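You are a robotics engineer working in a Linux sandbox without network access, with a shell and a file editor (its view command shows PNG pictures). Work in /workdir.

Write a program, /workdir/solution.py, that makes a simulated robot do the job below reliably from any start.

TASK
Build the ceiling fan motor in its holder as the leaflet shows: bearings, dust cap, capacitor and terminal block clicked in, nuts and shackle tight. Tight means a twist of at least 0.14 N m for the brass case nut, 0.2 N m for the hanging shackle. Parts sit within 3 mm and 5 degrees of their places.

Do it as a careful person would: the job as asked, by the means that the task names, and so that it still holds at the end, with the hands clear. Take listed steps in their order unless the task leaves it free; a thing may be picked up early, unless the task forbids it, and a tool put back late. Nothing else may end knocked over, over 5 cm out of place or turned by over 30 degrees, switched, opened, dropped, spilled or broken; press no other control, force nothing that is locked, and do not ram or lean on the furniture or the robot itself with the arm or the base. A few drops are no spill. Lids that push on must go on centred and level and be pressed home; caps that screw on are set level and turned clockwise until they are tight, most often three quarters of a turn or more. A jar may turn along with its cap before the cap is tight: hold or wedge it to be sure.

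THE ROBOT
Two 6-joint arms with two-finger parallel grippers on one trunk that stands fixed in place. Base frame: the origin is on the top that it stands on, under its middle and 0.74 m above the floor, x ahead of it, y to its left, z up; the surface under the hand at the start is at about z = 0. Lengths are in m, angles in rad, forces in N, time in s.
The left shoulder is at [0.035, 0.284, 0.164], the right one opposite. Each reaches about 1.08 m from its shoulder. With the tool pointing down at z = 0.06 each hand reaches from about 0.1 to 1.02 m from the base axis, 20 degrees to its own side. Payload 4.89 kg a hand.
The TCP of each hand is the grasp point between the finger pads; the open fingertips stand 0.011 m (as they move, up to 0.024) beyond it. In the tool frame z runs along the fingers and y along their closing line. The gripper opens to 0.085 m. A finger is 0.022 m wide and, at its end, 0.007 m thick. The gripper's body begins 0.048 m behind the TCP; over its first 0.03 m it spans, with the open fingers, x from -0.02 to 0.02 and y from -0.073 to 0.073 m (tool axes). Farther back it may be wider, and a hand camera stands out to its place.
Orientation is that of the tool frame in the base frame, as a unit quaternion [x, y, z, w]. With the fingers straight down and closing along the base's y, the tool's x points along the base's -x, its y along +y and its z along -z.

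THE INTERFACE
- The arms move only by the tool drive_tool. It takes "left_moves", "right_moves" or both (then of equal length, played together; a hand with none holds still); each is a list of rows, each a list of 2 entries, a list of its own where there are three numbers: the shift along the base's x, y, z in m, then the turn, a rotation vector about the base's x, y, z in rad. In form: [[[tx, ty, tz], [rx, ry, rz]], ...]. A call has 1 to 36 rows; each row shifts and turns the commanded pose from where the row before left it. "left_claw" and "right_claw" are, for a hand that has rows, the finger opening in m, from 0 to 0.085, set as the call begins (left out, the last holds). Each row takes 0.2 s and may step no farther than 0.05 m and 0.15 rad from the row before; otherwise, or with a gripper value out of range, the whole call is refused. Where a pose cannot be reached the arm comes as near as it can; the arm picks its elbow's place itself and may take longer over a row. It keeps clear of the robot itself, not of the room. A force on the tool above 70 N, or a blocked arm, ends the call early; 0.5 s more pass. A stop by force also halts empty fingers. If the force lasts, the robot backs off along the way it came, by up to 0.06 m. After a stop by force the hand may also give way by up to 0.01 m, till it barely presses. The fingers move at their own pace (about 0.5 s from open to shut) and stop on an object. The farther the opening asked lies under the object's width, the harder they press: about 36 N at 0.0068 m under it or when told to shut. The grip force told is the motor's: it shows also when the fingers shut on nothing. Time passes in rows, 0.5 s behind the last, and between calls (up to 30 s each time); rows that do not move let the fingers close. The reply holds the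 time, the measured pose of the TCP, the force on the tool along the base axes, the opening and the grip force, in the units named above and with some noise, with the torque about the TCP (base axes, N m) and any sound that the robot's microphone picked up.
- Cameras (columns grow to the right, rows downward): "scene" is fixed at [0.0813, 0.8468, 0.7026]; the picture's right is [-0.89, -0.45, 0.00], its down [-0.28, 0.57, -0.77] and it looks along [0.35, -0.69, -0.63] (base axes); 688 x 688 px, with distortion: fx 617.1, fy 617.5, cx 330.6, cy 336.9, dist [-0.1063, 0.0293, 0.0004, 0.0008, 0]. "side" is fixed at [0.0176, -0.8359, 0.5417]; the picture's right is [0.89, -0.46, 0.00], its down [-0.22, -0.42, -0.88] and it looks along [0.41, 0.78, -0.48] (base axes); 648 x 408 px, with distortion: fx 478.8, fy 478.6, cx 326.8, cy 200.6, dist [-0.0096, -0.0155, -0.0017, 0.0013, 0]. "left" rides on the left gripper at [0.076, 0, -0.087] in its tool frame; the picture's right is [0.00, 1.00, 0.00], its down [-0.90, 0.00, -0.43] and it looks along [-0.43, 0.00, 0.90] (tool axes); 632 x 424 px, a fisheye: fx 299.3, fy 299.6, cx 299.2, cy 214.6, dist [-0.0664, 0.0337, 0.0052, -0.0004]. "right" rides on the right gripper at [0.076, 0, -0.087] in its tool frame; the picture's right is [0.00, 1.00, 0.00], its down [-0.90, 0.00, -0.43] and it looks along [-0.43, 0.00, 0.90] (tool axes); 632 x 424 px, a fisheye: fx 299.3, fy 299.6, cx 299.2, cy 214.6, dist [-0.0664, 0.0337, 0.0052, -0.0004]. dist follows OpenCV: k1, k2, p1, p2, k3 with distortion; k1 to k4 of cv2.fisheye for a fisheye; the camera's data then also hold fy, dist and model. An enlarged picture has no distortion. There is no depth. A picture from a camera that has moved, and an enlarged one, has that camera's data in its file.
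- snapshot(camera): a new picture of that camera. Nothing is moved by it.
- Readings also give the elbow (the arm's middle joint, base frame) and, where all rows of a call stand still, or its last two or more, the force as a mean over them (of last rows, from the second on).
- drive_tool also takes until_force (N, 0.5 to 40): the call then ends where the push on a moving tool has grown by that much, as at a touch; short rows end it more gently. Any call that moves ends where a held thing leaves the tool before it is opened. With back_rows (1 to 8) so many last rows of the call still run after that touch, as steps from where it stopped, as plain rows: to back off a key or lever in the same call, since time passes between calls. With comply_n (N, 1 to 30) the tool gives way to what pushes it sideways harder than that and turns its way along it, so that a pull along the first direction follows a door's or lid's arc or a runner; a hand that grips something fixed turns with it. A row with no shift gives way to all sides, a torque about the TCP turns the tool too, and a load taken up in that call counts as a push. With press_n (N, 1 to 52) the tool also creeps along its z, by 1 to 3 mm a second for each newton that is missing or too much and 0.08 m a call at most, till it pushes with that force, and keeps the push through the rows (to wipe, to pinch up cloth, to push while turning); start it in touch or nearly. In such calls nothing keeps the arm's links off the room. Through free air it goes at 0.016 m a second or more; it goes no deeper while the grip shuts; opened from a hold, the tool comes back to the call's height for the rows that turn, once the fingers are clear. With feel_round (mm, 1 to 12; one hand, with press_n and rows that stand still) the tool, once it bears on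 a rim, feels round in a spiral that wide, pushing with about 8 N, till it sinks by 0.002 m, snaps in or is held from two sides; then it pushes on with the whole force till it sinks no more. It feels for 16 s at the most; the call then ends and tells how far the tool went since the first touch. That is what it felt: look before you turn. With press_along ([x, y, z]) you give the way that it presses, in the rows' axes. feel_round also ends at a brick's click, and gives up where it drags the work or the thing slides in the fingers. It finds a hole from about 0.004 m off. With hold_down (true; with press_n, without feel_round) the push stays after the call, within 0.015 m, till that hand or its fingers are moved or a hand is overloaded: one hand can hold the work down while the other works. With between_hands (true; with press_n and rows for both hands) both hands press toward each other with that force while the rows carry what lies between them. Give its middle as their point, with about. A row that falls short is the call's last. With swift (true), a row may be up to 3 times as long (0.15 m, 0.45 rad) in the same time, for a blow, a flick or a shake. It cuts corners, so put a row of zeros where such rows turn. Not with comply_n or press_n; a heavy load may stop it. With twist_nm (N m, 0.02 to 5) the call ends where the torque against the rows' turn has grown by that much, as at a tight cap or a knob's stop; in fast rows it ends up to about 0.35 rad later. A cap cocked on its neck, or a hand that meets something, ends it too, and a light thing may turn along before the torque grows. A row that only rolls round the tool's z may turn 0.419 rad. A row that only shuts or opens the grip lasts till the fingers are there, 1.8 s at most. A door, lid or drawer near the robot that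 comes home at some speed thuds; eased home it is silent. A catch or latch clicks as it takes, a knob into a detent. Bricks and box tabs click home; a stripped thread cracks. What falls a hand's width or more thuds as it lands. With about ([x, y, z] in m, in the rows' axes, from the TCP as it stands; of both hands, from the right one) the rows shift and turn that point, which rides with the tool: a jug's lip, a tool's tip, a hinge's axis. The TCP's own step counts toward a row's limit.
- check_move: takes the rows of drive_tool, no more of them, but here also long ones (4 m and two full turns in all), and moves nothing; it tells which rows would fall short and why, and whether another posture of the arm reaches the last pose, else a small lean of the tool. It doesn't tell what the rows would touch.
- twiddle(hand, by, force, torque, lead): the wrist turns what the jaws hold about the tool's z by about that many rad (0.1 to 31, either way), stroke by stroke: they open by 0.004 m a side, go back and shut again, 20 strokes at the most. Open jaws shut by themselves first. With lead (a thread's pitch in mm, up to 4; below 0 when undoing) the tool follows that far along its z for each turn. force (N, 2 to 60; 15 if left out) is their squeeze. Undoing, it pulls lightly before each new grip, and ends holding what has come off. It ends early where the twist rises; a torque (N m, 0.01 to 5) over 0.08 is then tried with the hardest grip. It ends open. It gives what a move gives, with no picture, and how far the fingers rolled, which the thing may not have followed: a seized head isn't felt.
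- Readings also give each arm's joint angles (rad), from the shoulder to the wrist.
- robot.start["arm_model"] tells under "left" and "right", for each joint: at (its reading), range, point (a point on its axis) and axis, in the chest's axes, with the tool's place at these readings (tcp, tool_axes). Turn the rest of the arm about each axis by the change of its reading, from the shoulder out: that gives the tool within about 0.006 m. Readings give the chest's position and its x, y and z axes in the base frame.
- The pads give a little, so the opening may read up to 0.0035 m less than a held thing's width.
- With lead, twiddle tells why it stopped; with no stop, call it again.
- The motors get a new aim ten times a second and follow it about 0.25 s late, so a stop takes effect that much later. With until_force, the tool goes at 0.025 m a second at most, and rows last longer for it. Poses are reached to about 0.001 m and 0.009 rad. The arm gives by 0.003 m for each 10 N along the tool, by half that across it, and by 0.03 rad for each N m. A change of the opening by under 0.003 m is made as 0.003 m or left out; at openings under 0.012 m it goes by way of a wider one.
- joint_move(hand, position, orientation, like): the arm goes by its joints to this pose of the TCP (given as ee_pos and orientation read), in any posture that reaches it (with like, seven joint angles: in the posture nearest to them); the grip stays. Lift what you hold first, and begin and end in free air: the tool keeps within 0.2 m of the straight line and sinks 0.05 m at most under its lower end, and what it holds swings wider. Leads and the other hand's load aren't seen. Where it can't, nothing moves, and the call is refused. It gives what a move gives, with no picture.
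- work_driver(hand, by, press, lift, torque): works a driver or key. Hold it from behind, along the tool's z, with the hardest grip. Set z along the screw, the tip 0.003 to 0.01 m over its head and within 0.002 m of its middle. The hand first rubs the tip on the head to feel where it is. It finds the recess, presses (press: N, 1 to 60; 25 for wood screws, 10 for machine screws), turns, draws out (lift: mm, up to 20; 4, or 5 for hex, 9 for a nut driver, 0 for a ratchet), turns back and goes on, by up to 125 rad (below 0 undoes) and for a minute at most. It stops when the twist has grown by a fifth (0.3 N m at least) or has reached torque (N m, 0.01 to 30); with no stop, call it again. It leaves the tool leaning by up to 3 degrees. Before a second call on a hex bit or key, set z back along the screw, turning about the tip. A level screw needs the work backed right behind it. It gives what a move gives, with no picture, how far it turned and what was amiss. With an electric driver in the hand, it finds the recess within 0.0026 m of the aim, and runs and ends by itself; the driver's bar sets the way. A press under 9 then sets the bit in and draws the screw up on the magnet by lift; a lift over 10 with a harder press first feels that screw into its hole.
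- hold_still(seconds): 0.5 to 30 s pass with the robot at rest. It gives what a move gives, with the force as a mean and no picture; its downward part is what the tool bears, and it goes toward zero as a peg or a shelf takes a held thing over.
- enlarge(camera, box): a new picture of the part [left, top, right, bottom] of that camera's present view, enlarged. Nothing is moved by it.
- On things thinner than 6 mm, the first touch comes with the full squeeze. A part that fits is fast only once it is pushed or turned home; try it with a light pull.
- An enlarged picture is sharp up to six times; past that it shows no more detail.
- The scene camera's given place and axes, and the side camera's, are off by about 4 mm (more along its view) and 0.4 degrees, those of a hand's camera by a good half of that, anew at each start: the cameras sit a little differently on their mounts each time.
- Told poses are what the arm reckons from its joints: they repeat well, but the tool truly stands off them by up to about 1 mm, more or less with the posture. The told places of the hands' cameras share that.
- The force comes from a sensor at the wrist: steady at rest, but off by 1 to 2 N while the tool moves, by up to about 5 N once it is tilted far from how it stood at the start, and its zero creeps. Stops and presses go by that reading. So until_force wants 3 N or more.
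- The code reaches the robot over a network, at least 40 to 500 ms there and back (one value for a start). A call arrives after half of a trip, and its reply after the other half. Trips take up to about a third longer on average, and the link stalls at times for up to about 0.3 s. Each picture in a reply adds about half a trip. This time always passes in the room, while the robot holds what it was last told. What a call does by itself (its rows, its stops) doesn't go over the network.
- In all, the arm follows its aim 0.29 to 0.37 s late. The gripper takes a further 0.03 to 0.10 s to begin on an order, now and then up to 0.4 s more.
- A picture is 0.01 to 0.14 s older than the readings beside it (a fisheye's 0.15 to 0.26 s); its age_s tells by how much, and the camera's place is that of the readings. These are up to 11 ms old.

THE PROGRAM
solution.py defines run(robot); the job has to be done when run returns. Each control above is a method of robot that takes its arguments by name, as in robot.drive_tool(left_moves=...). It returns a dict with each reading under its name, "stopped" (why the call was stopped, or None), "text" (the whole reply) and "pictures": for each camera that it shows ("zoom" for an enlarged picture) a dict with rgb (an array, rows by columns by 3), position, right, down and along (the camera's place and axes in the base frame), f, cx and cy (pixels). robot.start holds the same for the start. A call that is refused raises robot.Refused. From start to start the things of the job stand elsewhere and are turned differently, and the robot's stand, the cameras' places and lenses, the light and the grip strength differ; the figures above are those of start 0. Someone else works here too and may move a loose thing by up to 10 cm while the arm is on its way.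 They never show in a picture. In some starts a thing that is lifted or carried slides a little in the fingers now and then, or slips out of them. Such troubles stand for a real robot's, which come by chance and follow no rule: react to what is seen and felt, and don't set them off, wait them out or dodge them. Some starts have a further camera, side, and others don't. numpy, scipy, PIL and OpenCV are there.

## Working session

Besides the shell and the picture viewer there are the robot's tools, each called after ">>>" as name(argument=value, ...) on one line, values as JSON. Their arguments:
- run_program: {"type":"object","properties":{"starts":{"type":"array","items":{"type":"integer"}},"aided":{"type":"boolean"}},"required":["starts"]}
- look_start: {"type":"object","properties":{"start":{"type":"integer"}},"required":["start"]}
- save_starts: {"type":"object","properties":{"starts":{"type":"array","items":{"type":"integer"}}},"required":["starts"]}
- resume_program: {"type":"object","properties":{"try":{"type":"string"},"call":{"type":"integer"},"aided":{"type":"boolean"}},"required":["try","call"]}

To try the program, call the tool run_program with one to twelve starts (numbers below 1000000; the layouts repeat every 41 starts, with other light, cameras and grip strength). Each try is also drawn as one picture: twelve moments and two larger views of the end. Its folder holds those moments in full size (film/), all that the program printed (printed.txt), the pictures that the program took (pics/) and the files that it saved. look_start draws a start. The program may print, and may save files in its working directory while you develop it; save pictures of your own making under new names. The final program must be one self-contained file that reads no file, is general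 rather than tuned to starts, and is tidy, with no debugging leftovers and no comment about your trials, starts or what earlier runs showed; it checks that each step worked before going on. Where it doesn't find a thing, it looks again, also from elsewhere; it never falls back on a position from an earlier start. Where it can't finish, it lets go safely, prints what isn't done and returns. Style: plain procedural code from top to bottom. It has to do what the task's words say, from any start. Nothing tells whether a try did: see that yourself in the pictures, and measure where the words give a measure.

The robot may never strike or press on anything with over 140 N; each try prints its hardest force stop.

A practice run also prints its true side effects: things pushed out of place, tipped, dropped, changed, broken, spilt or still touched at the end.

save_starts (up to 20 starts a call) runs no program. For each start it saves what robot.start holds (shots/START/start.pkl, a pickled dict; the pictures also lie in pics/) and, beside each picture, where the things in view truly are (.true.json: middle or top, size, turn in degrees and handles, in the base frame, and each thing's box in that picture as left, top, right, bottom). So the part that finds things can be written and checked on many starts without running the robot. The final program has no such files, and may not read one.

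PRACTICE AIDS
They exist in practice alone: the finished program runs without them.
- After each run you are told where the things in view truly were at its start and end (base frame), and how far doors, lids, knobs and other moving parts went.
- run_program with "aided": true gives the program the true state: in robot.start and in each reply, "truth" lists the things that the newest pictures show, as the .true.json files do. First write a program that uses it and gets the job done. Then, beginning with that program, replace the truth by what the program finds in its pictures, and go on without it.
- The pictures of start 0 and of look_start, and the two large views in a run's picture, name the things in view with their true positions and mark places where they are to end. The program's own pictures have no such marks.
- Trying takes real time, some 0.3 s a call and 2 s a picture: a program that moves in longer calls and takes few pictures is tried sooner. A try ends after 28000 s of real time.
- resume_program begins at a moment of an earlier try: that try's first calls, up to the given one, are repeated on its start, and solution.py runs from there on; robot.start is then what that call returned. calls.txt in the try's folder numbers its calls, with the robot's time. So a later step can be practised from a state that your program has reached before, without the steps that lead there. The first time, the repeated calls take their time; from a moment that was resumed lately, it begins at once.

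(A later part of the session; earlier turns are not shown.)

View /workdir/dev/m.png

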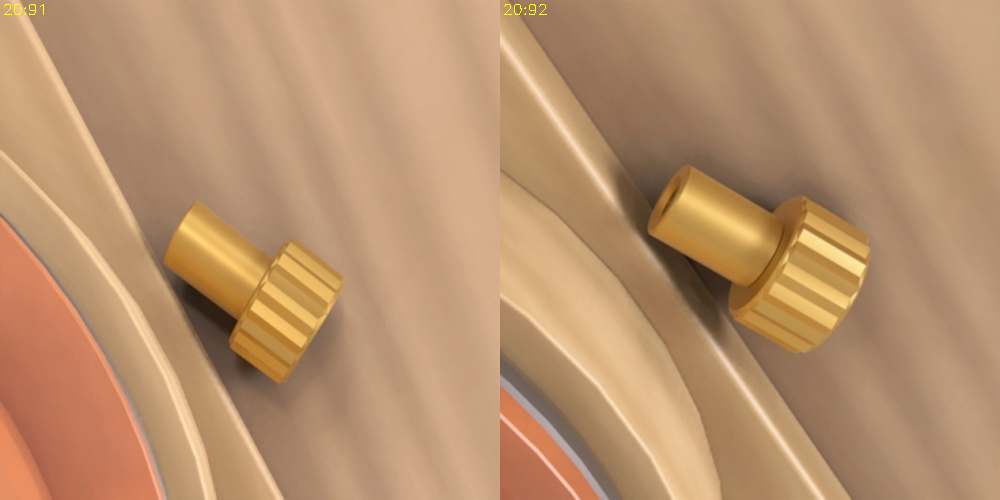

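```bash
cd /workdir && wc -l src/*.py && cat build.sh && cat src/10_arm.py
```

```text
   190 src/10_arm.py
   158 src/20_shapes.py
   228 src/30_sight.py
   218 src/35_find.py
   364 src/40_move.py
   378 src/50_look.py
   244 src/60_grip.py
   169 src/70_handle.py
   428 src/80_fit.py
   211 src/90_job.py
  2588 total
#!/bin/bash
# build.sh            -> final solution.py ; build.sh dev/x.py -> dev build with hooks and that file appended
cd /workdir
if [ -z "$1" ]; then cat src/*.py | grep -vE "^\s*(log|checkpoint)\(" > solution.py; else cat src/*.py dev/hooks.py "$@" > solution.py; fi
python3 -m py_compile solution.py && wc -l solution.py
from itertools import product

import cv2
import numpy as np
from scipy.ndimage import map_coordinates, maximum_filter
from scipy.spatial import cKDTree
from scipy.spatial.transform import Rotation

MM = 0.001
UP = np.array([0., 0., 1.])
HANDS = ('right', 'left')
OTHER = {'left': 'right', 'right': 'left'}
MIRROR = {'left': np.array([1., -1., 1.]), 'right': np.ones(3)}
SHOULDER = np.array([0.06, -0.42, 0.164])
JOINT_LOW = np.array([-2.9, -1.6, 0.2, -1.1, 0.45, -2.95])
JOINT_HIGH = np.array([2.9, 1.9, 2.8, 4.7, 2.7, 2.95])
CAMERA_AT = np.array([0.0757, 0., -0.087])
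CAMERA_AXES = Rotation.from_euler('zy', [90, -25.5], degrees=True).as_matrix()
STILL = [[0, 0, 0], [0, 0, 0]]

W = {}


class Trouble(Exception):
    """A step did not work."""


class Missing(Trouble):
    """A part is not where it was thought to be."""


class Lost(Exception):
    """The job cannot be finished."""


# ---------------------------------------------------------------- geometry

def rot(v):
    return cv2.Rodrigues(np.asarray(v, float))[0]


def rotvec(R):
    return Rotation.from_matrix(R).as_rotvec()


def norm(v):
    return np.linalg.norm(v, axis=-1)


def unit(v):
    v = np.asarray(v, float)
    return v / (norm(v)[..., None] + 1e-12)


def cross(a, b):
    return np.array([a[1] * b[2] - a[2] * b[1], a[2] * b[0] - a[0] * b[2], a[0] * b[1] - a[1] * b[0]])


def level(angle):
    return np.array([np.cos(angle), np.sin(angle), 0.])


def frame(p=(0, 0, 0), R=None):
    T = np.eye(4)
    T[:3, 3] = p
    if R is not None:
        T[:3, :3] = R
    return T


def inverse(T):
    return frame(-T[:3, :3].T @ T[:3, 3], T[:3, :3].T)


def moved(T, points):
    return points @ T[:3, :3].T + T[:3, 3]


def shifted(T, d):
    return frame(T[:3, 3] + d, T[:3, :3])


def turned(T, v, about=None):
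    about = T[:3, 3] if about is None else about
    return frame(about + rot(v) @ (T[:3, 3] - about), rot(v) @ T[:3, :3])


def swing(a, b):
    """The shortest turn that takes direction a to direction b, as a rotation vector."""
    n = cross(a, b)
    return (unit(n) if norm(n) > 1e-9 else np.array([1., 0, 0])) * np.arctan2(norm(n), a @ b)


def heading(v):
    return np.arctan2(v[1], v[0])


def tilt_of(T):
    return np.arccos(np.clip(T[2, 2], -1, 1))


def downward(yaw, lean=0.):
    """Tool axes with the fingers down, leaning towards yaw. At a positive lean the camera is on the upper side."""
    return rot([0, 0, yaw]) @ rot([0, np.pi - lean, 0]) @ rot([0, 0, np.pi])


# ---------------------------------------------------------------- the arms' shape

def joints_for(hand, T):
    """The joint angles for a pose of the tool; None if it is out of reach."""
    m = MIRROR[hand]
    z, x = T[:3, 2] * m, T[:3, 0] * m
    w = T[:3, 3] * m - 0.242 * z - SHOULDER
    r = np.hypot(w[0], w[1])
    if r < 0.15:
        return None
    q1 = heading(w) - np.arcsin(0.134 / r)
    ahead, side = level(q1), level(q1 + np.pi / 2)
    u = unit(cross(z, side))
    a, b = (w - 0.1 * u) @ ahead, (w - 0.1 * u)[2]
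    c = (a * a + b * b - 0.425 ** 2 - 0.392 ** 2) / (2 * 0.425 * 0.392)
    if abs(c) > 1:
        return None
    q3 = np.arccos(c)
    q2 = np.arctan2(a, b) - np.arctan2(0.392 * np.sin(q3), 0.425 + 0.392 * c)
    q = np.array([q1, q2, q3, q2 + q3 + np.arctan2(u[2], u @ ahead), np.arccos(z @ side),
                  np.arctan2(x @ cross(u, z), -x @ u)])
    return q if np.all(q > JOINT_LOW) and np.all(q < JOINT_HIGH) else None


def arm_at(hand, q):
    """The tool's frame, and balls (x, y, z, radius) that fill the arm: 28 for its links, then 12 for its wrist."""
    ahead, side = level(q[0]), level(q[0] + np.pi / 2)
    elbow = SHOULDER + 0.425 * (ahead * np.sin(q[1]) + UP * np.cos(q[1]))
    wrist = elbow + 0.392 * (ahead * np.sin(q[1] + q[2]) + UP * np.cos(q[1] + q[2]))
    u = ahead * np.cos(q[3] - q[1] - q[2]) + UP * np.sin(q[3] - q[1] - q[2])
    z = side * np.cos(q[4]) + cross(side, u) * np.sin(q[4])
    x = cross(u, z) * np.sin(q[5]) - u * np.cos(q[5])
    w = wrist + 0.134 * side + 0.1 * u
    links = [(SHOULDER - 0.14 * UP, SHOULDER + 0.01 * UP, 0.072, 4),
             (SHOULDER + 0.06 * side, SHOULDER + 0.16 * side, 0.066, 4),
             (0.9 * SHOULDER + 0.1 * elbow + 0.138 * side, elbow + 0.138 * side, 0.058, 9),
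             (elbow + 0.01 * side, elbow + 0.16 * side, 0.064, 3),
             (0.9 * elbow + 0.1 * wrist, 0.15 * elbow + 0.85 * wrist, 0.046, 8),
             (wrist - 0.02 * side, wrist + 0.09 * side, 0.047, 4),
             (w - 0.125 * u, w - 0.04 * u, 0.047, 3),
             (w - 0.025 * z, w + 0.09 * z, 0.045, 5)]
    m = MIRROR[hand]
    balls = np.vstack([np.c_[np.linspace(a, b, n) * m, np.full(n, r)] for a, b, r, n in links])
    return frame((w + 0.242 * z) * m, np.c_[x * m, cross(z * m, x * m), z * m]), balls


def finger_reach(width):
    """How far the fingertips stand beyond the TCP at this opening."""
    return 0.0243 - 0.05715 + np.sqrt(0.05715 ** 2 - ((width - 0.012) / 2) ** 2)


def hand_boxes(width, shut=None):
    """Low and high corners of boxes that fill the hand while it shuts from width to shut. The pads come first."""
    shut = width if shut is None else shut
    tip, root = finger_reach(shut) / MM, finger_reach(width) / MM - 37.5
    a, b = shut / 2 / MM, width / 2 / MM
    finger = [(-11, a, root, 11, b + 7, tip), (-8, a + 7, root, 8, b + 14, tip - 6),
              (-14, a + 1, root - 22, 14, b + 36, root + 4)]
    boxes = [box for x0, y0, z0, x1, y1, z1 in finger
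             for box in ((x0, y0, z0, x1, y1, z1), (x0, -y1, z0, x1, -y0, z1))]
    span = 67 + b / 5
    boxes += [(-21, -span, -100, 21, span, -46), (-21, a - 8, -50, 21, b + 20, root - 8),
              (-21, -b - 20, -50, 21, 8 - a, root - 8), (-40, -32, -160, 40, 32, -98), (-26, -41, -160, 26, 41, -98),
              (-58, -22, -122, -30, 22, -80), (62, -17, -116, 101, 17, -79), (38, -8, -128, 75, 8, -100)]
    return np.array(boxes).reshape(-1, 2, 3) * MM


def box_gaps(boxes, points):
    """Distance of every point from every box."""
    middle, half = np.float32([boxes.mean(1), (boxes[:, 1] - boxes[:, 0]) / 2])[..., None]
    squares = 0
    for i, along in enumerate(np.ascontiguousarray(points.T, np.float32)):
        squares = squares + np.maximum(abs(along - middle[:, i]) - half[:, i], 0) ** 2
    return np.sqrt(squares)


def ball_gap(a, b):
    return (norm(a[:, None, :3] - b[:, :3]) - a[:, None, 3] - b[:, 3]).min()


def own_gap(T, balls, boxes):
    """How near the hand and wrist come to their own arm."""
    hand = box_gaps(boxes, moved(inverse(T), balls[:28, :3])) - balls[:28, 3]
    return min(hand.min(), ball_gap(balls[32:], balls[:17]))
```

```bash
cd /workdir && cat src/60_grip.py
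```

```text
# ---------------------------------------------------------------- choosing a grip

# Of each part, in mm: half its width at the grip, the stretch of its height that the pads may touch and how low they
# may reach as it is fitted. Then in degrees the least, the best and the greatest lean of the hand for fitting it.
GRIPS = {'red bearing': (16, 0, 10, 5, (-30, 10, 50)),
         'rotor ring': (6.2, 3, 17, 9, (-30, 0, 30)),
         'stator': (4.9, 116, 148, 100, (-50, 0, 50)),
         'spacer': (10.7, 0, 14, 3, (-60, 40, 60)),
         'cover': (22, 25, 36.5, 26.5, (30, 40, 60)),
         'washer': (8, 0, 2, -4.5, (-20, 0, 30)),
         'nut': (9.9, 16, 28, 14, (0, 0, 0)),
         'blue bearing': (17.5, 0, 11, 5, (20, 40, 60)),
         'dust cap': (25, 0, 11, 1.5, (20, 40, 60)),
         'carrier plate': (9.4, 11, 27.8, 11.5, (0, 30, 60)),
         'terminal block': (15, 0, 11.5, 6, (-40, 0, 40)),
         'capacitor': (12.6, 18, 38, 18, (-50, 0, 50)),
         'sleeve': (9.4, 8, 27, 8, (0, 30, 60)),
         'canopy': (14.8, 56, 68, 57.5, (0, 30, 50)),
         'shackle': (16.2, 32, 53, 28, (0, 0, 0))}
FINGER_ROOM = 0.004
STEEPEST = np.radians(62)


def stations(kind, T):
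    """Where the part can be gripped: a frame whose y is the closing line, the width, and the length along z to touch."""
    half, low, high = np.array(GRIPS[kind][:3]) * MM
    middle, found = (low + high) / 2 * UP, []
    for yaw in range(0, 360, 90 if kind in ('terminal block', 'shackle') else 15):
        R = rot(np.radians(yaw) * UP)
        width = {'terminal block': 0.0154, 'shackle': 0.0266}.get(kind, 2 * half) if yaw % 180 else 2 * half
        for out in (0.0537, -0.0537) if kind == 'rotor ring' else (0,):
            found.append((frame(middle + out * R[:, 1], R), width, high - low))
    if abs(T[2, 2]) < 0.5 and kind in ('nut', 'spacer', 'sleeve', 'capacitor', 'shackle'):
        length, up = W['shapes'][kind]['height'], unit(T[2, :3] * [1, 1, 0])
        found += [(frame(length / 2 * UP, np.c_[cross(way, up), way, up]), length, 0.01) for way in (UP, -UP)]
    return found


def seat_pads(S, width, length, lean, floors, aside):
    """The tool's pose on the part that gives the pads the best touch at a station, and the length of that touch.

    floors: planes (normal, height) in the part's frame that the pads stay above. aside: where on the pads it lies."""
    R, tip = S[:3, :3] @ downward(0, lean), finger_reach(width)
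    x, z = (grid.ravel() * MM for grid in np.meshgrid([aside / MM] if aside else np.arange(-12, 12.1), np.arange(-15, 40, 0.5)))
    corners = box_corners(hand_boxes(width + 2 * FINGER_ROOM, width)[:2]).reshape(-1, 3)
    along = np.linspace(-0.5, 0.5, 25) * length
    across, depth = x[:, None] + along * np.sin(lean), tip - z[:, None] + along * np.cos(lean)
    touching = (abs(across) < 0.0095) * (depth > 0.0025) * (depth < 0.0355)
    for normal, height in floors:
        n = normal @ R
        touching *= ((corners @ n).min() - x * n[0] - z * n[2] + normal @ S[:3, 3] > height - 1e-5)[:, None]
    firm = length * np.mean(touching * np.minimum(1, 0.3 + depth / 0.008), 1)
    i = np.argmax((firm - 0.2 * abs(x) + 0.02 * z + 1) * (firm > 0))
    return frame(S[:3, 3] - R @ (x[i], 0, z[i]), R), length * touching[i].mean()


def neighbours(thing, gap):
    """The loose parts within this gap of the thing, the nearest first."""
    tree = cKDTree(cloud_of(thing))
    gaps = [(tree.query(cloud_of(other))[0].min(), other) for other in W['things'] if other.get('loose') and other is not thing]
    return [other for distance, other in sorted(gaps, key=lambda item: item[0]) if distance < gap]


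def crowd_round(thing):
    """The parts near the thing that could be moved aside."""
    return [other for other in neighbours(thing, 0.05) if other['kind'] != 'washer']


def corner_grips(washer):
    """Grips on a washer that lies flat on something: the pads' lower corners come down on that and pinch it at its widest.

    The hand leans far, unless it lacks the room and nothing can be moved aside."""
    T, grips = frame(middle_of(washer) - 0.001 * UP), []
    for yaw, lean in product(np.radians(range(0, 360, 15)), (55, 45) if crowd_round(washer) else (55, 45, 35, 20)):
        R, corner = downward(yaw, np.radians(lean)), (lean - 15) / 30 * MM * level(yaw) + 0.0015 * UP
        grips.append(dict(cost=6 - lean / 10 + 10 * abs(washer['T'][:3, 2] @ R[:, 1]), T=T, width=0.016, lean=lean, corner=True,
                          G=frame(corner - R @ (-0.011, 0, finger_reach(0.016)), R)))
    return grips


def grips_on(thing, fitting, thorough):
    """Grips on the part as it lies, each with a cost. With fitting, only those with which it can be fitted.

    With thorough, also those that take it with the pads' edges or high up."""
    kind, grips = thing['kind'], []
    floor, (least, best, most) = GRIPS[kind][3] * MM, GRIPS[kind][4]
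    ground = max(0.001, cloud_of(thing)[:, 2].min() + (floor if kind == 'washer' else 0.0015))
    rises, asides = ((0, 0.005, 0.0115), (0, -0.005, 0.005, -0.008, 0.008)) if thorough else ((0, 0.005), (0,))
    if kind == 'washer':
        rises, asides = (0, 0.0055), (-0.004,) if fitting else (0, -0.004, 0.004, -0.007, 0.007)
        grips += corner_grips(thing) if not fitting and abs(thing['T'][2, 2]) > 0.93 else []
    flipped = turned(thing['T'], thing['T'][:3, 0] * np.pi, middle_of(thing))
    for T in (thing['T'], flipped) if kind in REVERSIBLE else (thing['T'],):
        seats = {}
        for S, width, length in stations(kind, T):
            slope, lengthwise = abs(T[2, :3] @ S[:3, 1]), S[2, 2] < 0.9
            for lean in range(least, most + 1, 10) if fitting else range(-170, 181, 10):
                steep = np.pi - tilt_of(T[:3, :3] @ S[:3, :3] @ downward(0, np.radians(lean)))
                if steep > STEEPEST or slope > 0.6 or (fitting and (lengthwise or (kind == 'shackle' and width > 0.03))):
                    continue
                for rise, aside in product(rises, asides):
                    floors = [(T[2, :3], ground + rise - T[2, 3])]
                    floors += [(UP, floor if fitting else min(floor, 0.0015))] * (abs(lean) < 62 and not lengthwise)
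                    key = (lean, rise, aside, width, *np.round(T[2, :3] @ S[:3, :3], 2))
                    if key not in seats:
                        G, touch = seat_pads(S, width, length, np.radians(lean), floors, aside)
                        seats[key] = inverse(S) @ G, touch
                    G, touch = seats[key]
                    if touch > min(0.002, 0.4 * length) and not (grips and np.allclose(grips[-1]['G'], S @ G)):
                        cost = 0.3 * steep ** 2 + 2 * slope + 20 * rise + 30 * abs(aside) + 0.004 / (touch + 0.002)
                        grips.append(dict(cost=cost + 0.01 * abs(lean - best) * fitting, T=T, S=S, G=S @ G, width=width, lean=lean))
    return grips


def boxes_for(grip):
    return hand_boxes(grip['width'] + 2 * FINGER_ROOM, grip['width'])


def hover_height(thing, T, width):
    """How far the hand has to rise from its grip for the fingertips to be well above the part."""
    tips = moved(T, box_corners(hand_boxes(width)[:2]))[..., 2].min()
    return max(cloud_of(thing)[:, 2].max() - tips + 0.012, 0.03)


def crowding(room):
    """The cost of having so little room."""
    return np.inf if room < 0.0007 else 0.0015 / room


def hand_cost(T, boxes, around):
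    """The cost, for its lack of room, of the hand's coming straight down to this pose."""
    cost = 0
    for z in (0, 0.012, 0.03):
        if cost < np.inf:
            cost = max(cost, crowding(room_at(shifted(T, z * UP), boxes, around, most=0.01)))
    return cost


def arm_cost(hand, T, boxes, around, rise):
    """The cost, for its lack of room, of the arm's taking this pose and rising from it."""
    room = 0.012
    for z in (0, rise, rise / 2):
        q = joints_for(hand, shifted(T, z * UP))
        room = min(room, arm_room(hand, shifted(T, z * UP), boxes, around) or 0)
        if room < 0.002:
            return np.inf
        room = min(room, 0.05 * min(*(q - JOINT_LOW), *(JOINT_HIGH - q)))
    return np.inf if room < 0.002 else 0.004 / room - 0.004 / 0.012


def best_goal(hand, grip, goals, around):
    """Of the (cost, pose) goals for the part the one that suits this grip best: (cost, pose of the tool)."""
    boxes, options, best = boxes_for(grip), [], (np.inf, None)
    for cost, goal in goals:
        T = goal @ grip['G']
        q = joints_for(hand, T)
        if q is not None:
            options.append((cost + 0.1 * abs(q[5]) + 0.1 * abs(q[4] - np.pi / 2), T))
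    for cost, T in sorted(options, key=lambda option: option[0]):
        if cost + crowding(0.008) < best[0]:
            cost += hand_cost(T, boxes, around)
            cost += arm_cost(hand, T, boxes, around, 0.09) if cost < best[0] else 0
            if cost < best[0]:
                best = (cost, T)
    return best


def misses_like(T):
    """How often a grip with about this pose of the tool has gone wrong."""
    return sum(norm((T - M)[:3, 3]) < 0.02 and T[:3, 2] @ M[:3, 2] > 0.9 and abs(T[:3, 1] @ M[:3, 1]) > 0.85 for M in W['misses'])


def plan_grip(thing, goals_for, fitting, thorough=False):
    """The best hand and grip to take the part from where it lies to one of its goals; None if there is none."""
    arounds = {(hand, park): scene(hand, [thing], park) for hand in HANDS for park in range(len(PARKS))}
    own, costs = np.float32(thinned(form_of(thing)['cloud'], 1500).T), hand_costs(middle_of(thing))
    options = [(grip['cost'] + missed + costs[hand] + 0.3 * (W['parked'][OTHER[hand]] != park), hand, park, grip)
               for grip in grips_on(thing, fitting, thorough) for missed in [misses_like(grip['T'] @ grip['G'])]
               for hand, park in arounds]
    ends, best = {}, dict(cost=np.inf)
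    for cost, hand, park, grip in sorted(options, key=lambda option: option[0]):
        G, T, boxes, around = grip['G'], grip['T'] @ grip['G'], boxes_for(grip), arounds[hand, park]
        key = (hand, park, *np.round(np.r_[inverse(G)[:3, 3] * 10, G[2, :3], G[0, :3] * (thing['kind'] in KEYED)], 3))
        if cost + grip.get('crowding', 0.15) + ends.get(key, (0.3,))[0] >= best['cost']:
            continue
        if 'crowding' not in grip:
            nearly_shut = hand_boxes(grip['width'] + 2 * FINGER_ROOM, grip['width'] + 0.003)
            grip['crowding'] = hand_cost(T, boxes, around) if hand_gap(G, nearly_shut, own, 0.002) > 0.0005 else np.inf
        cost += grip['crowding']
        cost += arm_cost(hand, T, boxes, around, hover_height(thing, T, grip['width'])) if cost < best['cost'] else 0
        if cost < best['cost']:
            if key not in ends:
                ends[key] = best_goal(hand, grip, goals_for(hand, grip, around), around)
            if cost + ends[key][0] < best['cost']:
                best = dict(grip, hand=hand, park=park, goal=ends[key][1] @ inverse(G), cost=cost + ends[key][0])
    return best if 'hand' in best else None


def free_spots(thing):
    """For each hand the places on the bench with the most room for setting the part down."""
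    tree, spots = cKDTree(scene('right', [thing])['points'][:2].T), {}
    grid = np.array([(x, y, 0) for x in np.arange(0.2, 0.63, 0.015) for y in np.arange(-0.5, 0.45, 0.015)])
    grid = grid[[within_reach('part', spot + (0.06, 0, 0)) and within_reach('part', spot - (0, 0.05, 0))
                 and spot[0] < W['wall'] - 0.09 and all(norm(spot - bad) > 0.06 for bad in W['awkward']) for spot in grid]]
    room, edge = tree.query(grid[:, :2])[0] - form_of(thing)['size'], W['case']['T'][1, 3] + BENCH_SIDES[0]
    for hand in HANDS:
        reach = norm((grid * MIRROR[hand] - SHOULDER)[:, :2])
        cost = (0.015 / np.clip(room, 1e-4, 0.06) + 5 * np.maximum(0, abs(reach - 0.48) - 0.12) + 0.5 * norm(grid - middle_of(thing))
                + 3 * np.maximum(0, (grid * MIRROR[hand])[:, 1] - 0.1) + 6 * np.maximum(0, edge + 0.16 - grid[:, 1]))
        spots[hand] = []
        for i in np.argsort(cost):
            if len(spots[hand]) < 3 and room[i] > 0.012 and all(norm(grid[i] - spot) > 0.06 for _, spot in spots[hand]):
                spots[hand].append((cost[i], grid[i]))
    return spots


def plan_perch(washer):
    """A plan to set a washer back on the tray's rail, where the pads can reach below it."""
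    goals = [(0, frame(spot, rot(np.radians(yaw) * UP))) for spot in W['perches'] for yaw in range(0, 360, 15)
             if all(norm(middle_of(other) - spot) > 0.02 for other in known('washer') if other is not washer)]
    return plan_grip(washer, lambda *_: goals, False)


def plan_move(thing):
    """A plan to set the part down at a free place: upright, or else on its side so that it can be stood up next."""
    kind, spots, boxes = thing['kind'], free_spots(thing), hand_boxes(0.04)
    places = {}
    for hand in HANDS:
        around = scene(hand, [thing], 0)
        places[hand] = [(cost, spot, R) for cost, spot in spots[hand] for R in rest_axes(UPRIGHT, 360, 30)]
        for cost, spot, R in list(places[hand]) if len(KINDS[kind][3]) > 1 else ():
            T = frame(spot + R @ (0.025, 0, 0.025), R @ downward(0, -0.6))
            if hand_cost(T, boxes, around) + arm_cost(hand, T, boxes, around, 0.05) < 0.4 and norm(spot - middle_of(thing)) > 0.02:
                places[hand] += [(cost + 3, spot, R @ rot(ON_SIDE) @ rot(turn * UP)) for turn in (0, np.pi)]

    def goals_for(hand, grip, around):
        S = grip['S'][:3, :3]
        roll = rot(-heading(S[:, 0] if S[2, 2] > 0.9 else S[:, 2]) * UP)
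        return [(cost, resting(kind, R @ roll, spot)) for cost, spot, R in places[hand]
                if (R @ roll @ grip['G'][:3, :3])[2, 2] < -np.cos(STEEPEST) and abs(R[2] @ roll @ S[:, 1]) < 0.1]

    return plan_grip(thing, goals_for, False) or plan_grip(thing, goals_for, False, True)
```

```bash
cd /workdir && cat src/70_handle.py
```

```text
# ---------------------------------------------------------------- picking up and setting down

def lower(hand, T, force=5, step=0.002):
    """Lowers the tool to the pose, or till it meets something. Tells how far above the pose it has ended."""
    glide(hand, T, step, until_force=force)
    return tool(hand)[2, 3] - T[2, 3]


def rise(hand, height, **options):
    return glide(hand, shifted(W['aim'][hand], height * UP), 0.012, **options)


def set_fingers(hand, width):
    drive(hand, [], claw=width, wait=4)


def shut_on(hand, kind, plan):
    """Grips a part: a washer gently, lest it flips, and the rubber sleeve so lightly that it stays round."""
    width = plan['width']
    if kind == 'sleeve':
        for squeeze in (0.0012, 0.0016, 0.002):
            set_fingers(hand, width + FINGER_ROOM)
            set_fingers(hand, width - squeeze)
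            log('sleeve', mm(squeeze), mm(opening(hand)), grip_force(hand))
            if grip_force(hand) > 1.8:
                break
    else:
        for claw in (0.012,) if 'corner' in plan else (0.0175, 0.0135) if kind == 'washer' else (0,):
            set_fingers(hand, claw)


def gripping(hand, kind, width, give):
    """Tells whether the fingers stand on a part of this width, or of up to give less."""
    return -give < opening(hand) - width < 0.0028 and (grip_force(hand) > 4 or kind == 'sleeve')


def holding(hand):
    """Makes sure that the part is still between the fingers."""
    thing = W['held'][hand]
    if thing['slipped'] or not gripping(hand, thing['kind'], thing['width'], 0.0025):
        raise Missing(f"the {thing['kind']} has left the fingers")


def look_again(hand, thing):
    """Makes sure, from just above it, that the part still lies as it was measured."""
    form = form_of(thing)
    pics = [screened(photo(hand, middle_of(thing), form['size'] + 0.01), thing)]
    here, best = (fit(form, T, pics, (1, 1, 0.2, 0.3, 0.3, 2), reaches=(1, 0.7, 0.5, 0.35))
                  for T in (thing['T'], search(form, [thing['T']], pics, 0.008, 0.5 * MM)[0][1]))
    scores = [match(form, T, pics, alone=False) for T in (here, best)]
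    log('hover', thing['kind'], pics[0].get('name'), np.round(scores, 2), 'here', mm(here[:3, 3] - thing['T'][:3, 3]), deg(rotvec(here[:3, :3] @ thing['T'][:3, :3].T)), 'best', mm(best[:3, 3] - thing['T'][:3, 3]))
    T = best if scores[1] > scores[0] + 0.12 else here
    if max(scores) < 0.3 or apart(T, thing['T'])[0] > 0.0035:
        raise Missing(f"the {thing['kind']} has been moved")
    thing['T'] = T


def pick_up(thing, plan):
    hand, wide = plan['hand'], plan['width'] + 2 * FINGER_ROOM
    thing['T'] = plan['T']
    height = hover_height(thing, thing['T'] @ plan['G'], plan['width'])
    make_way(hand, plan['park'])
    travel(hand, shifted(thing['T'] @ plan['G'], height * UP), claw=wide, wait=2)
    look_again(hand, thing)
    grasp = thing['T'] @ plan['G']
    heights = [height, *np.arange(height - 0.002, 0.01, -0.004), 0.008, 0.006, 0.004, 0.002, 0]
    if drive(hand, [shifted(grasp, z * UP) for z in heights], until_force=6) and apart(tool(hand), grasp)[0] > 0.002:
        rise(hand, height)
        raise Missing(f"the fingers met something at the {thing['kind']}")
    settle(hand, grasp)
    if 'corner' in plan:
        down = lower(hand, shifted(grasp, -0.005 * UP), 3.5, 0.0007) - 0.005
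        grasp, plan['G'] = shifted(grasp, down * UP), shifted(plan['G'], down * UP)
        log('corner', plan['lean'], 'down', mm(down))
    off = moved(inverse(tool(hand)), grasp[:3, 3])
    shut_on(hand, thing['kind'], plan)
    log('gripped', mm(off), 'width', mm(opening(hand)), mm(plan['width']), W['reading'][hand + '_grasp_force'], force_on(hand))
    if not gripping(hand, thing['kind'], plan['width'], 0.007):
        set_fingers(hand, wide)
        rise(hand, height)
        raise Missing(f"the fingers missed the {thing['kind']}")
    taken = shifted(inverse(plan['G']), 0.5 * off * (1, 0, 1))
    thing.update(taken=taken, grip=taken, width=opening(hand), wide=wide, slipped=False)
    W['held'][hand] = thing
    rise(hand, 0.045, wait=1)
    holding(hand)


def look_in_hand(hand):
    """Measures how the part sits in the fingers. Tells whether it has slid or turned in them since it was taken."""
    thing = W['held'][hand]
    holding(hand)
    form, T, closing = form_of(thing), tool(hand) @ thing['taken'], tool(hand)[:3, 1]
    middle = moved(T, form['middle'])
    pic = photo(hand, middle, form['size'] + 0.012)
    ray = unit(middle - pic['eye'])
    axes = np.c_[unit(cross(closing, ray)), closing, unit(ray - closing * (ray @ closing))]
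    large, reaches = form['size'] > 0.04, (1.5, 1, 0.7, 0.5, 0.35, 0.25)

    def merit(S):
        return evidence(form, S, pic) * (1 - 0.5 * apart(S, T)[1])

    F = fit(form, T, [pic], (1, 2, 0.3 if large else 0.03, 0.3, 0.5 if large else 0.1, 0.3), axes, reaches)
    poses = [shifted(turned(T, angle * closing, middle), -drop * UP)
             for angle in np.radians(np.arange(-30, 31, 3)) for drop in (-0.003, 0, 0.003, 0.006, 0.01)]
    slid = max((fit(form, S, [pic], (2, 2, 1 if large else 0.2, 1, 3, 1), axes, reaches)
                for _, S in search(form, poses, [pic], 0.003, 0.5 * MM)[:8]), key=merit)
    log('in hand', pic['name'], round(match(form, T, [pic]), 2), *[(round(match(form, S, [pic]), 2), round(merit(S)), mm((moved(S, form['middle']) - middle) @ tool(hand)[:3, :3]), deg(rotvec(S[:3, :3] @ T[:3, :3].T) @ tool(hand)[:3, :3])) for S in (F, slid)])
    if match(form, slid, [pic]) > match(form, F, [pic]) + 0.1 and merit(slid) > max(0., 1.2 * merit(F)):
        F = slid
    if thing['kind'] == 'sleeve' and match(form, F, [pic]) < 0.3:
        thing['slipped'] = True
        holding(hand)
    thing['grip'] = inverse(tool(hand)) @ (turned_to_marks('holes', F, [pic], 5) if thing['kind'] == 'cover' else F)
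    return F is slid or match(form, F, [pic]) < 0.25


def carrying(hand, T):
    """The pose of the tool that puts the part it holds at this pose."""
    return T @ inverse(W['held'][hand]['grip'])


def let_go(hand):
    """Opens the fingers and notes where the part is."""
    thing = W['held'].pop(hand)
    thing['T'] = tool(hand) @ thing['grip']
    set_fingers(hand, thing['wide'])
    return thing


def within_room(hand, goals):
    """Of the (cost, pose) goals for the held part the best that the hand has room for; None if there is none."""
    thing = W['held'][hand]
    T = best_goal(hand, dict(G=inverse(thing['grip']), width=thing['width']), goals, scene(hand))[1]
    return None if T is None else T @ thing['grip']


def landing(hand, T):
    """The pose T for setting the held part down or, if the hand has no room there, one turned from it or at a free place.

    None if there is no such pose."""
    thing = W['held'][hand]
    middle, shifts = moved(T, form_of(thing)['middle']), [(0, np.zeros(3))]
    if thing['kind'] not in ('washer', 'stator'):
        foot = np.r_[middle[:2], moved(T, form_of(thing)['cloud'])[:, 2].min()]
        shifts += [(2 + cost, spot - foot) for cost, spot in free_spots(thing)[hand]]
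    return within_room(hand, [(cost + 4 * abs(yaw), shifted(turned(T, yaw * UP, middle), shift))
                              for cost, shift in shifts for yaw in np.arange(-3, 3.1, 0.5)])


def set_down(hand, T):
    """Sets the held part down at the pose T, or near it if it has slid in the fingers."""
    thing = W['held'][hand]
    travel(hand, carrying(hand, shifted(T, 0.03 * UP)))
    slid = look_in_hand(hand)
    if slid:
        place = landing(hand, T)
        T, thing['grip'] = (T, thing['taken']) if place is None else (place, thing['grip'])
        travel(hand, carrying(hand, shifted(T, 0.03 * UP)))
    if lower(hand, carrying(hand, shifted(T, (0.014 if slid else 0.006) * UP)), 5, 0.003) > 0.002:
        W['things'].append(dict(kind='lump', T=frame(moved(T, form_of(thing)['middle']) * (1, 1, 0))))
        raise Trouble('something lies in the way')
    lower(hand, carrying(hand, shifted(T, -0.004 * UP)), 3.5, 0.001)
    log('set down', mm(tool(hand)[2, 3] - carrying(hand, T)[2, 3]))
    let_go(hand)
    thing.update(T=T, sure=False)
    rise(hand, hover_height(thing, tool(hand), thing['wide']))
```

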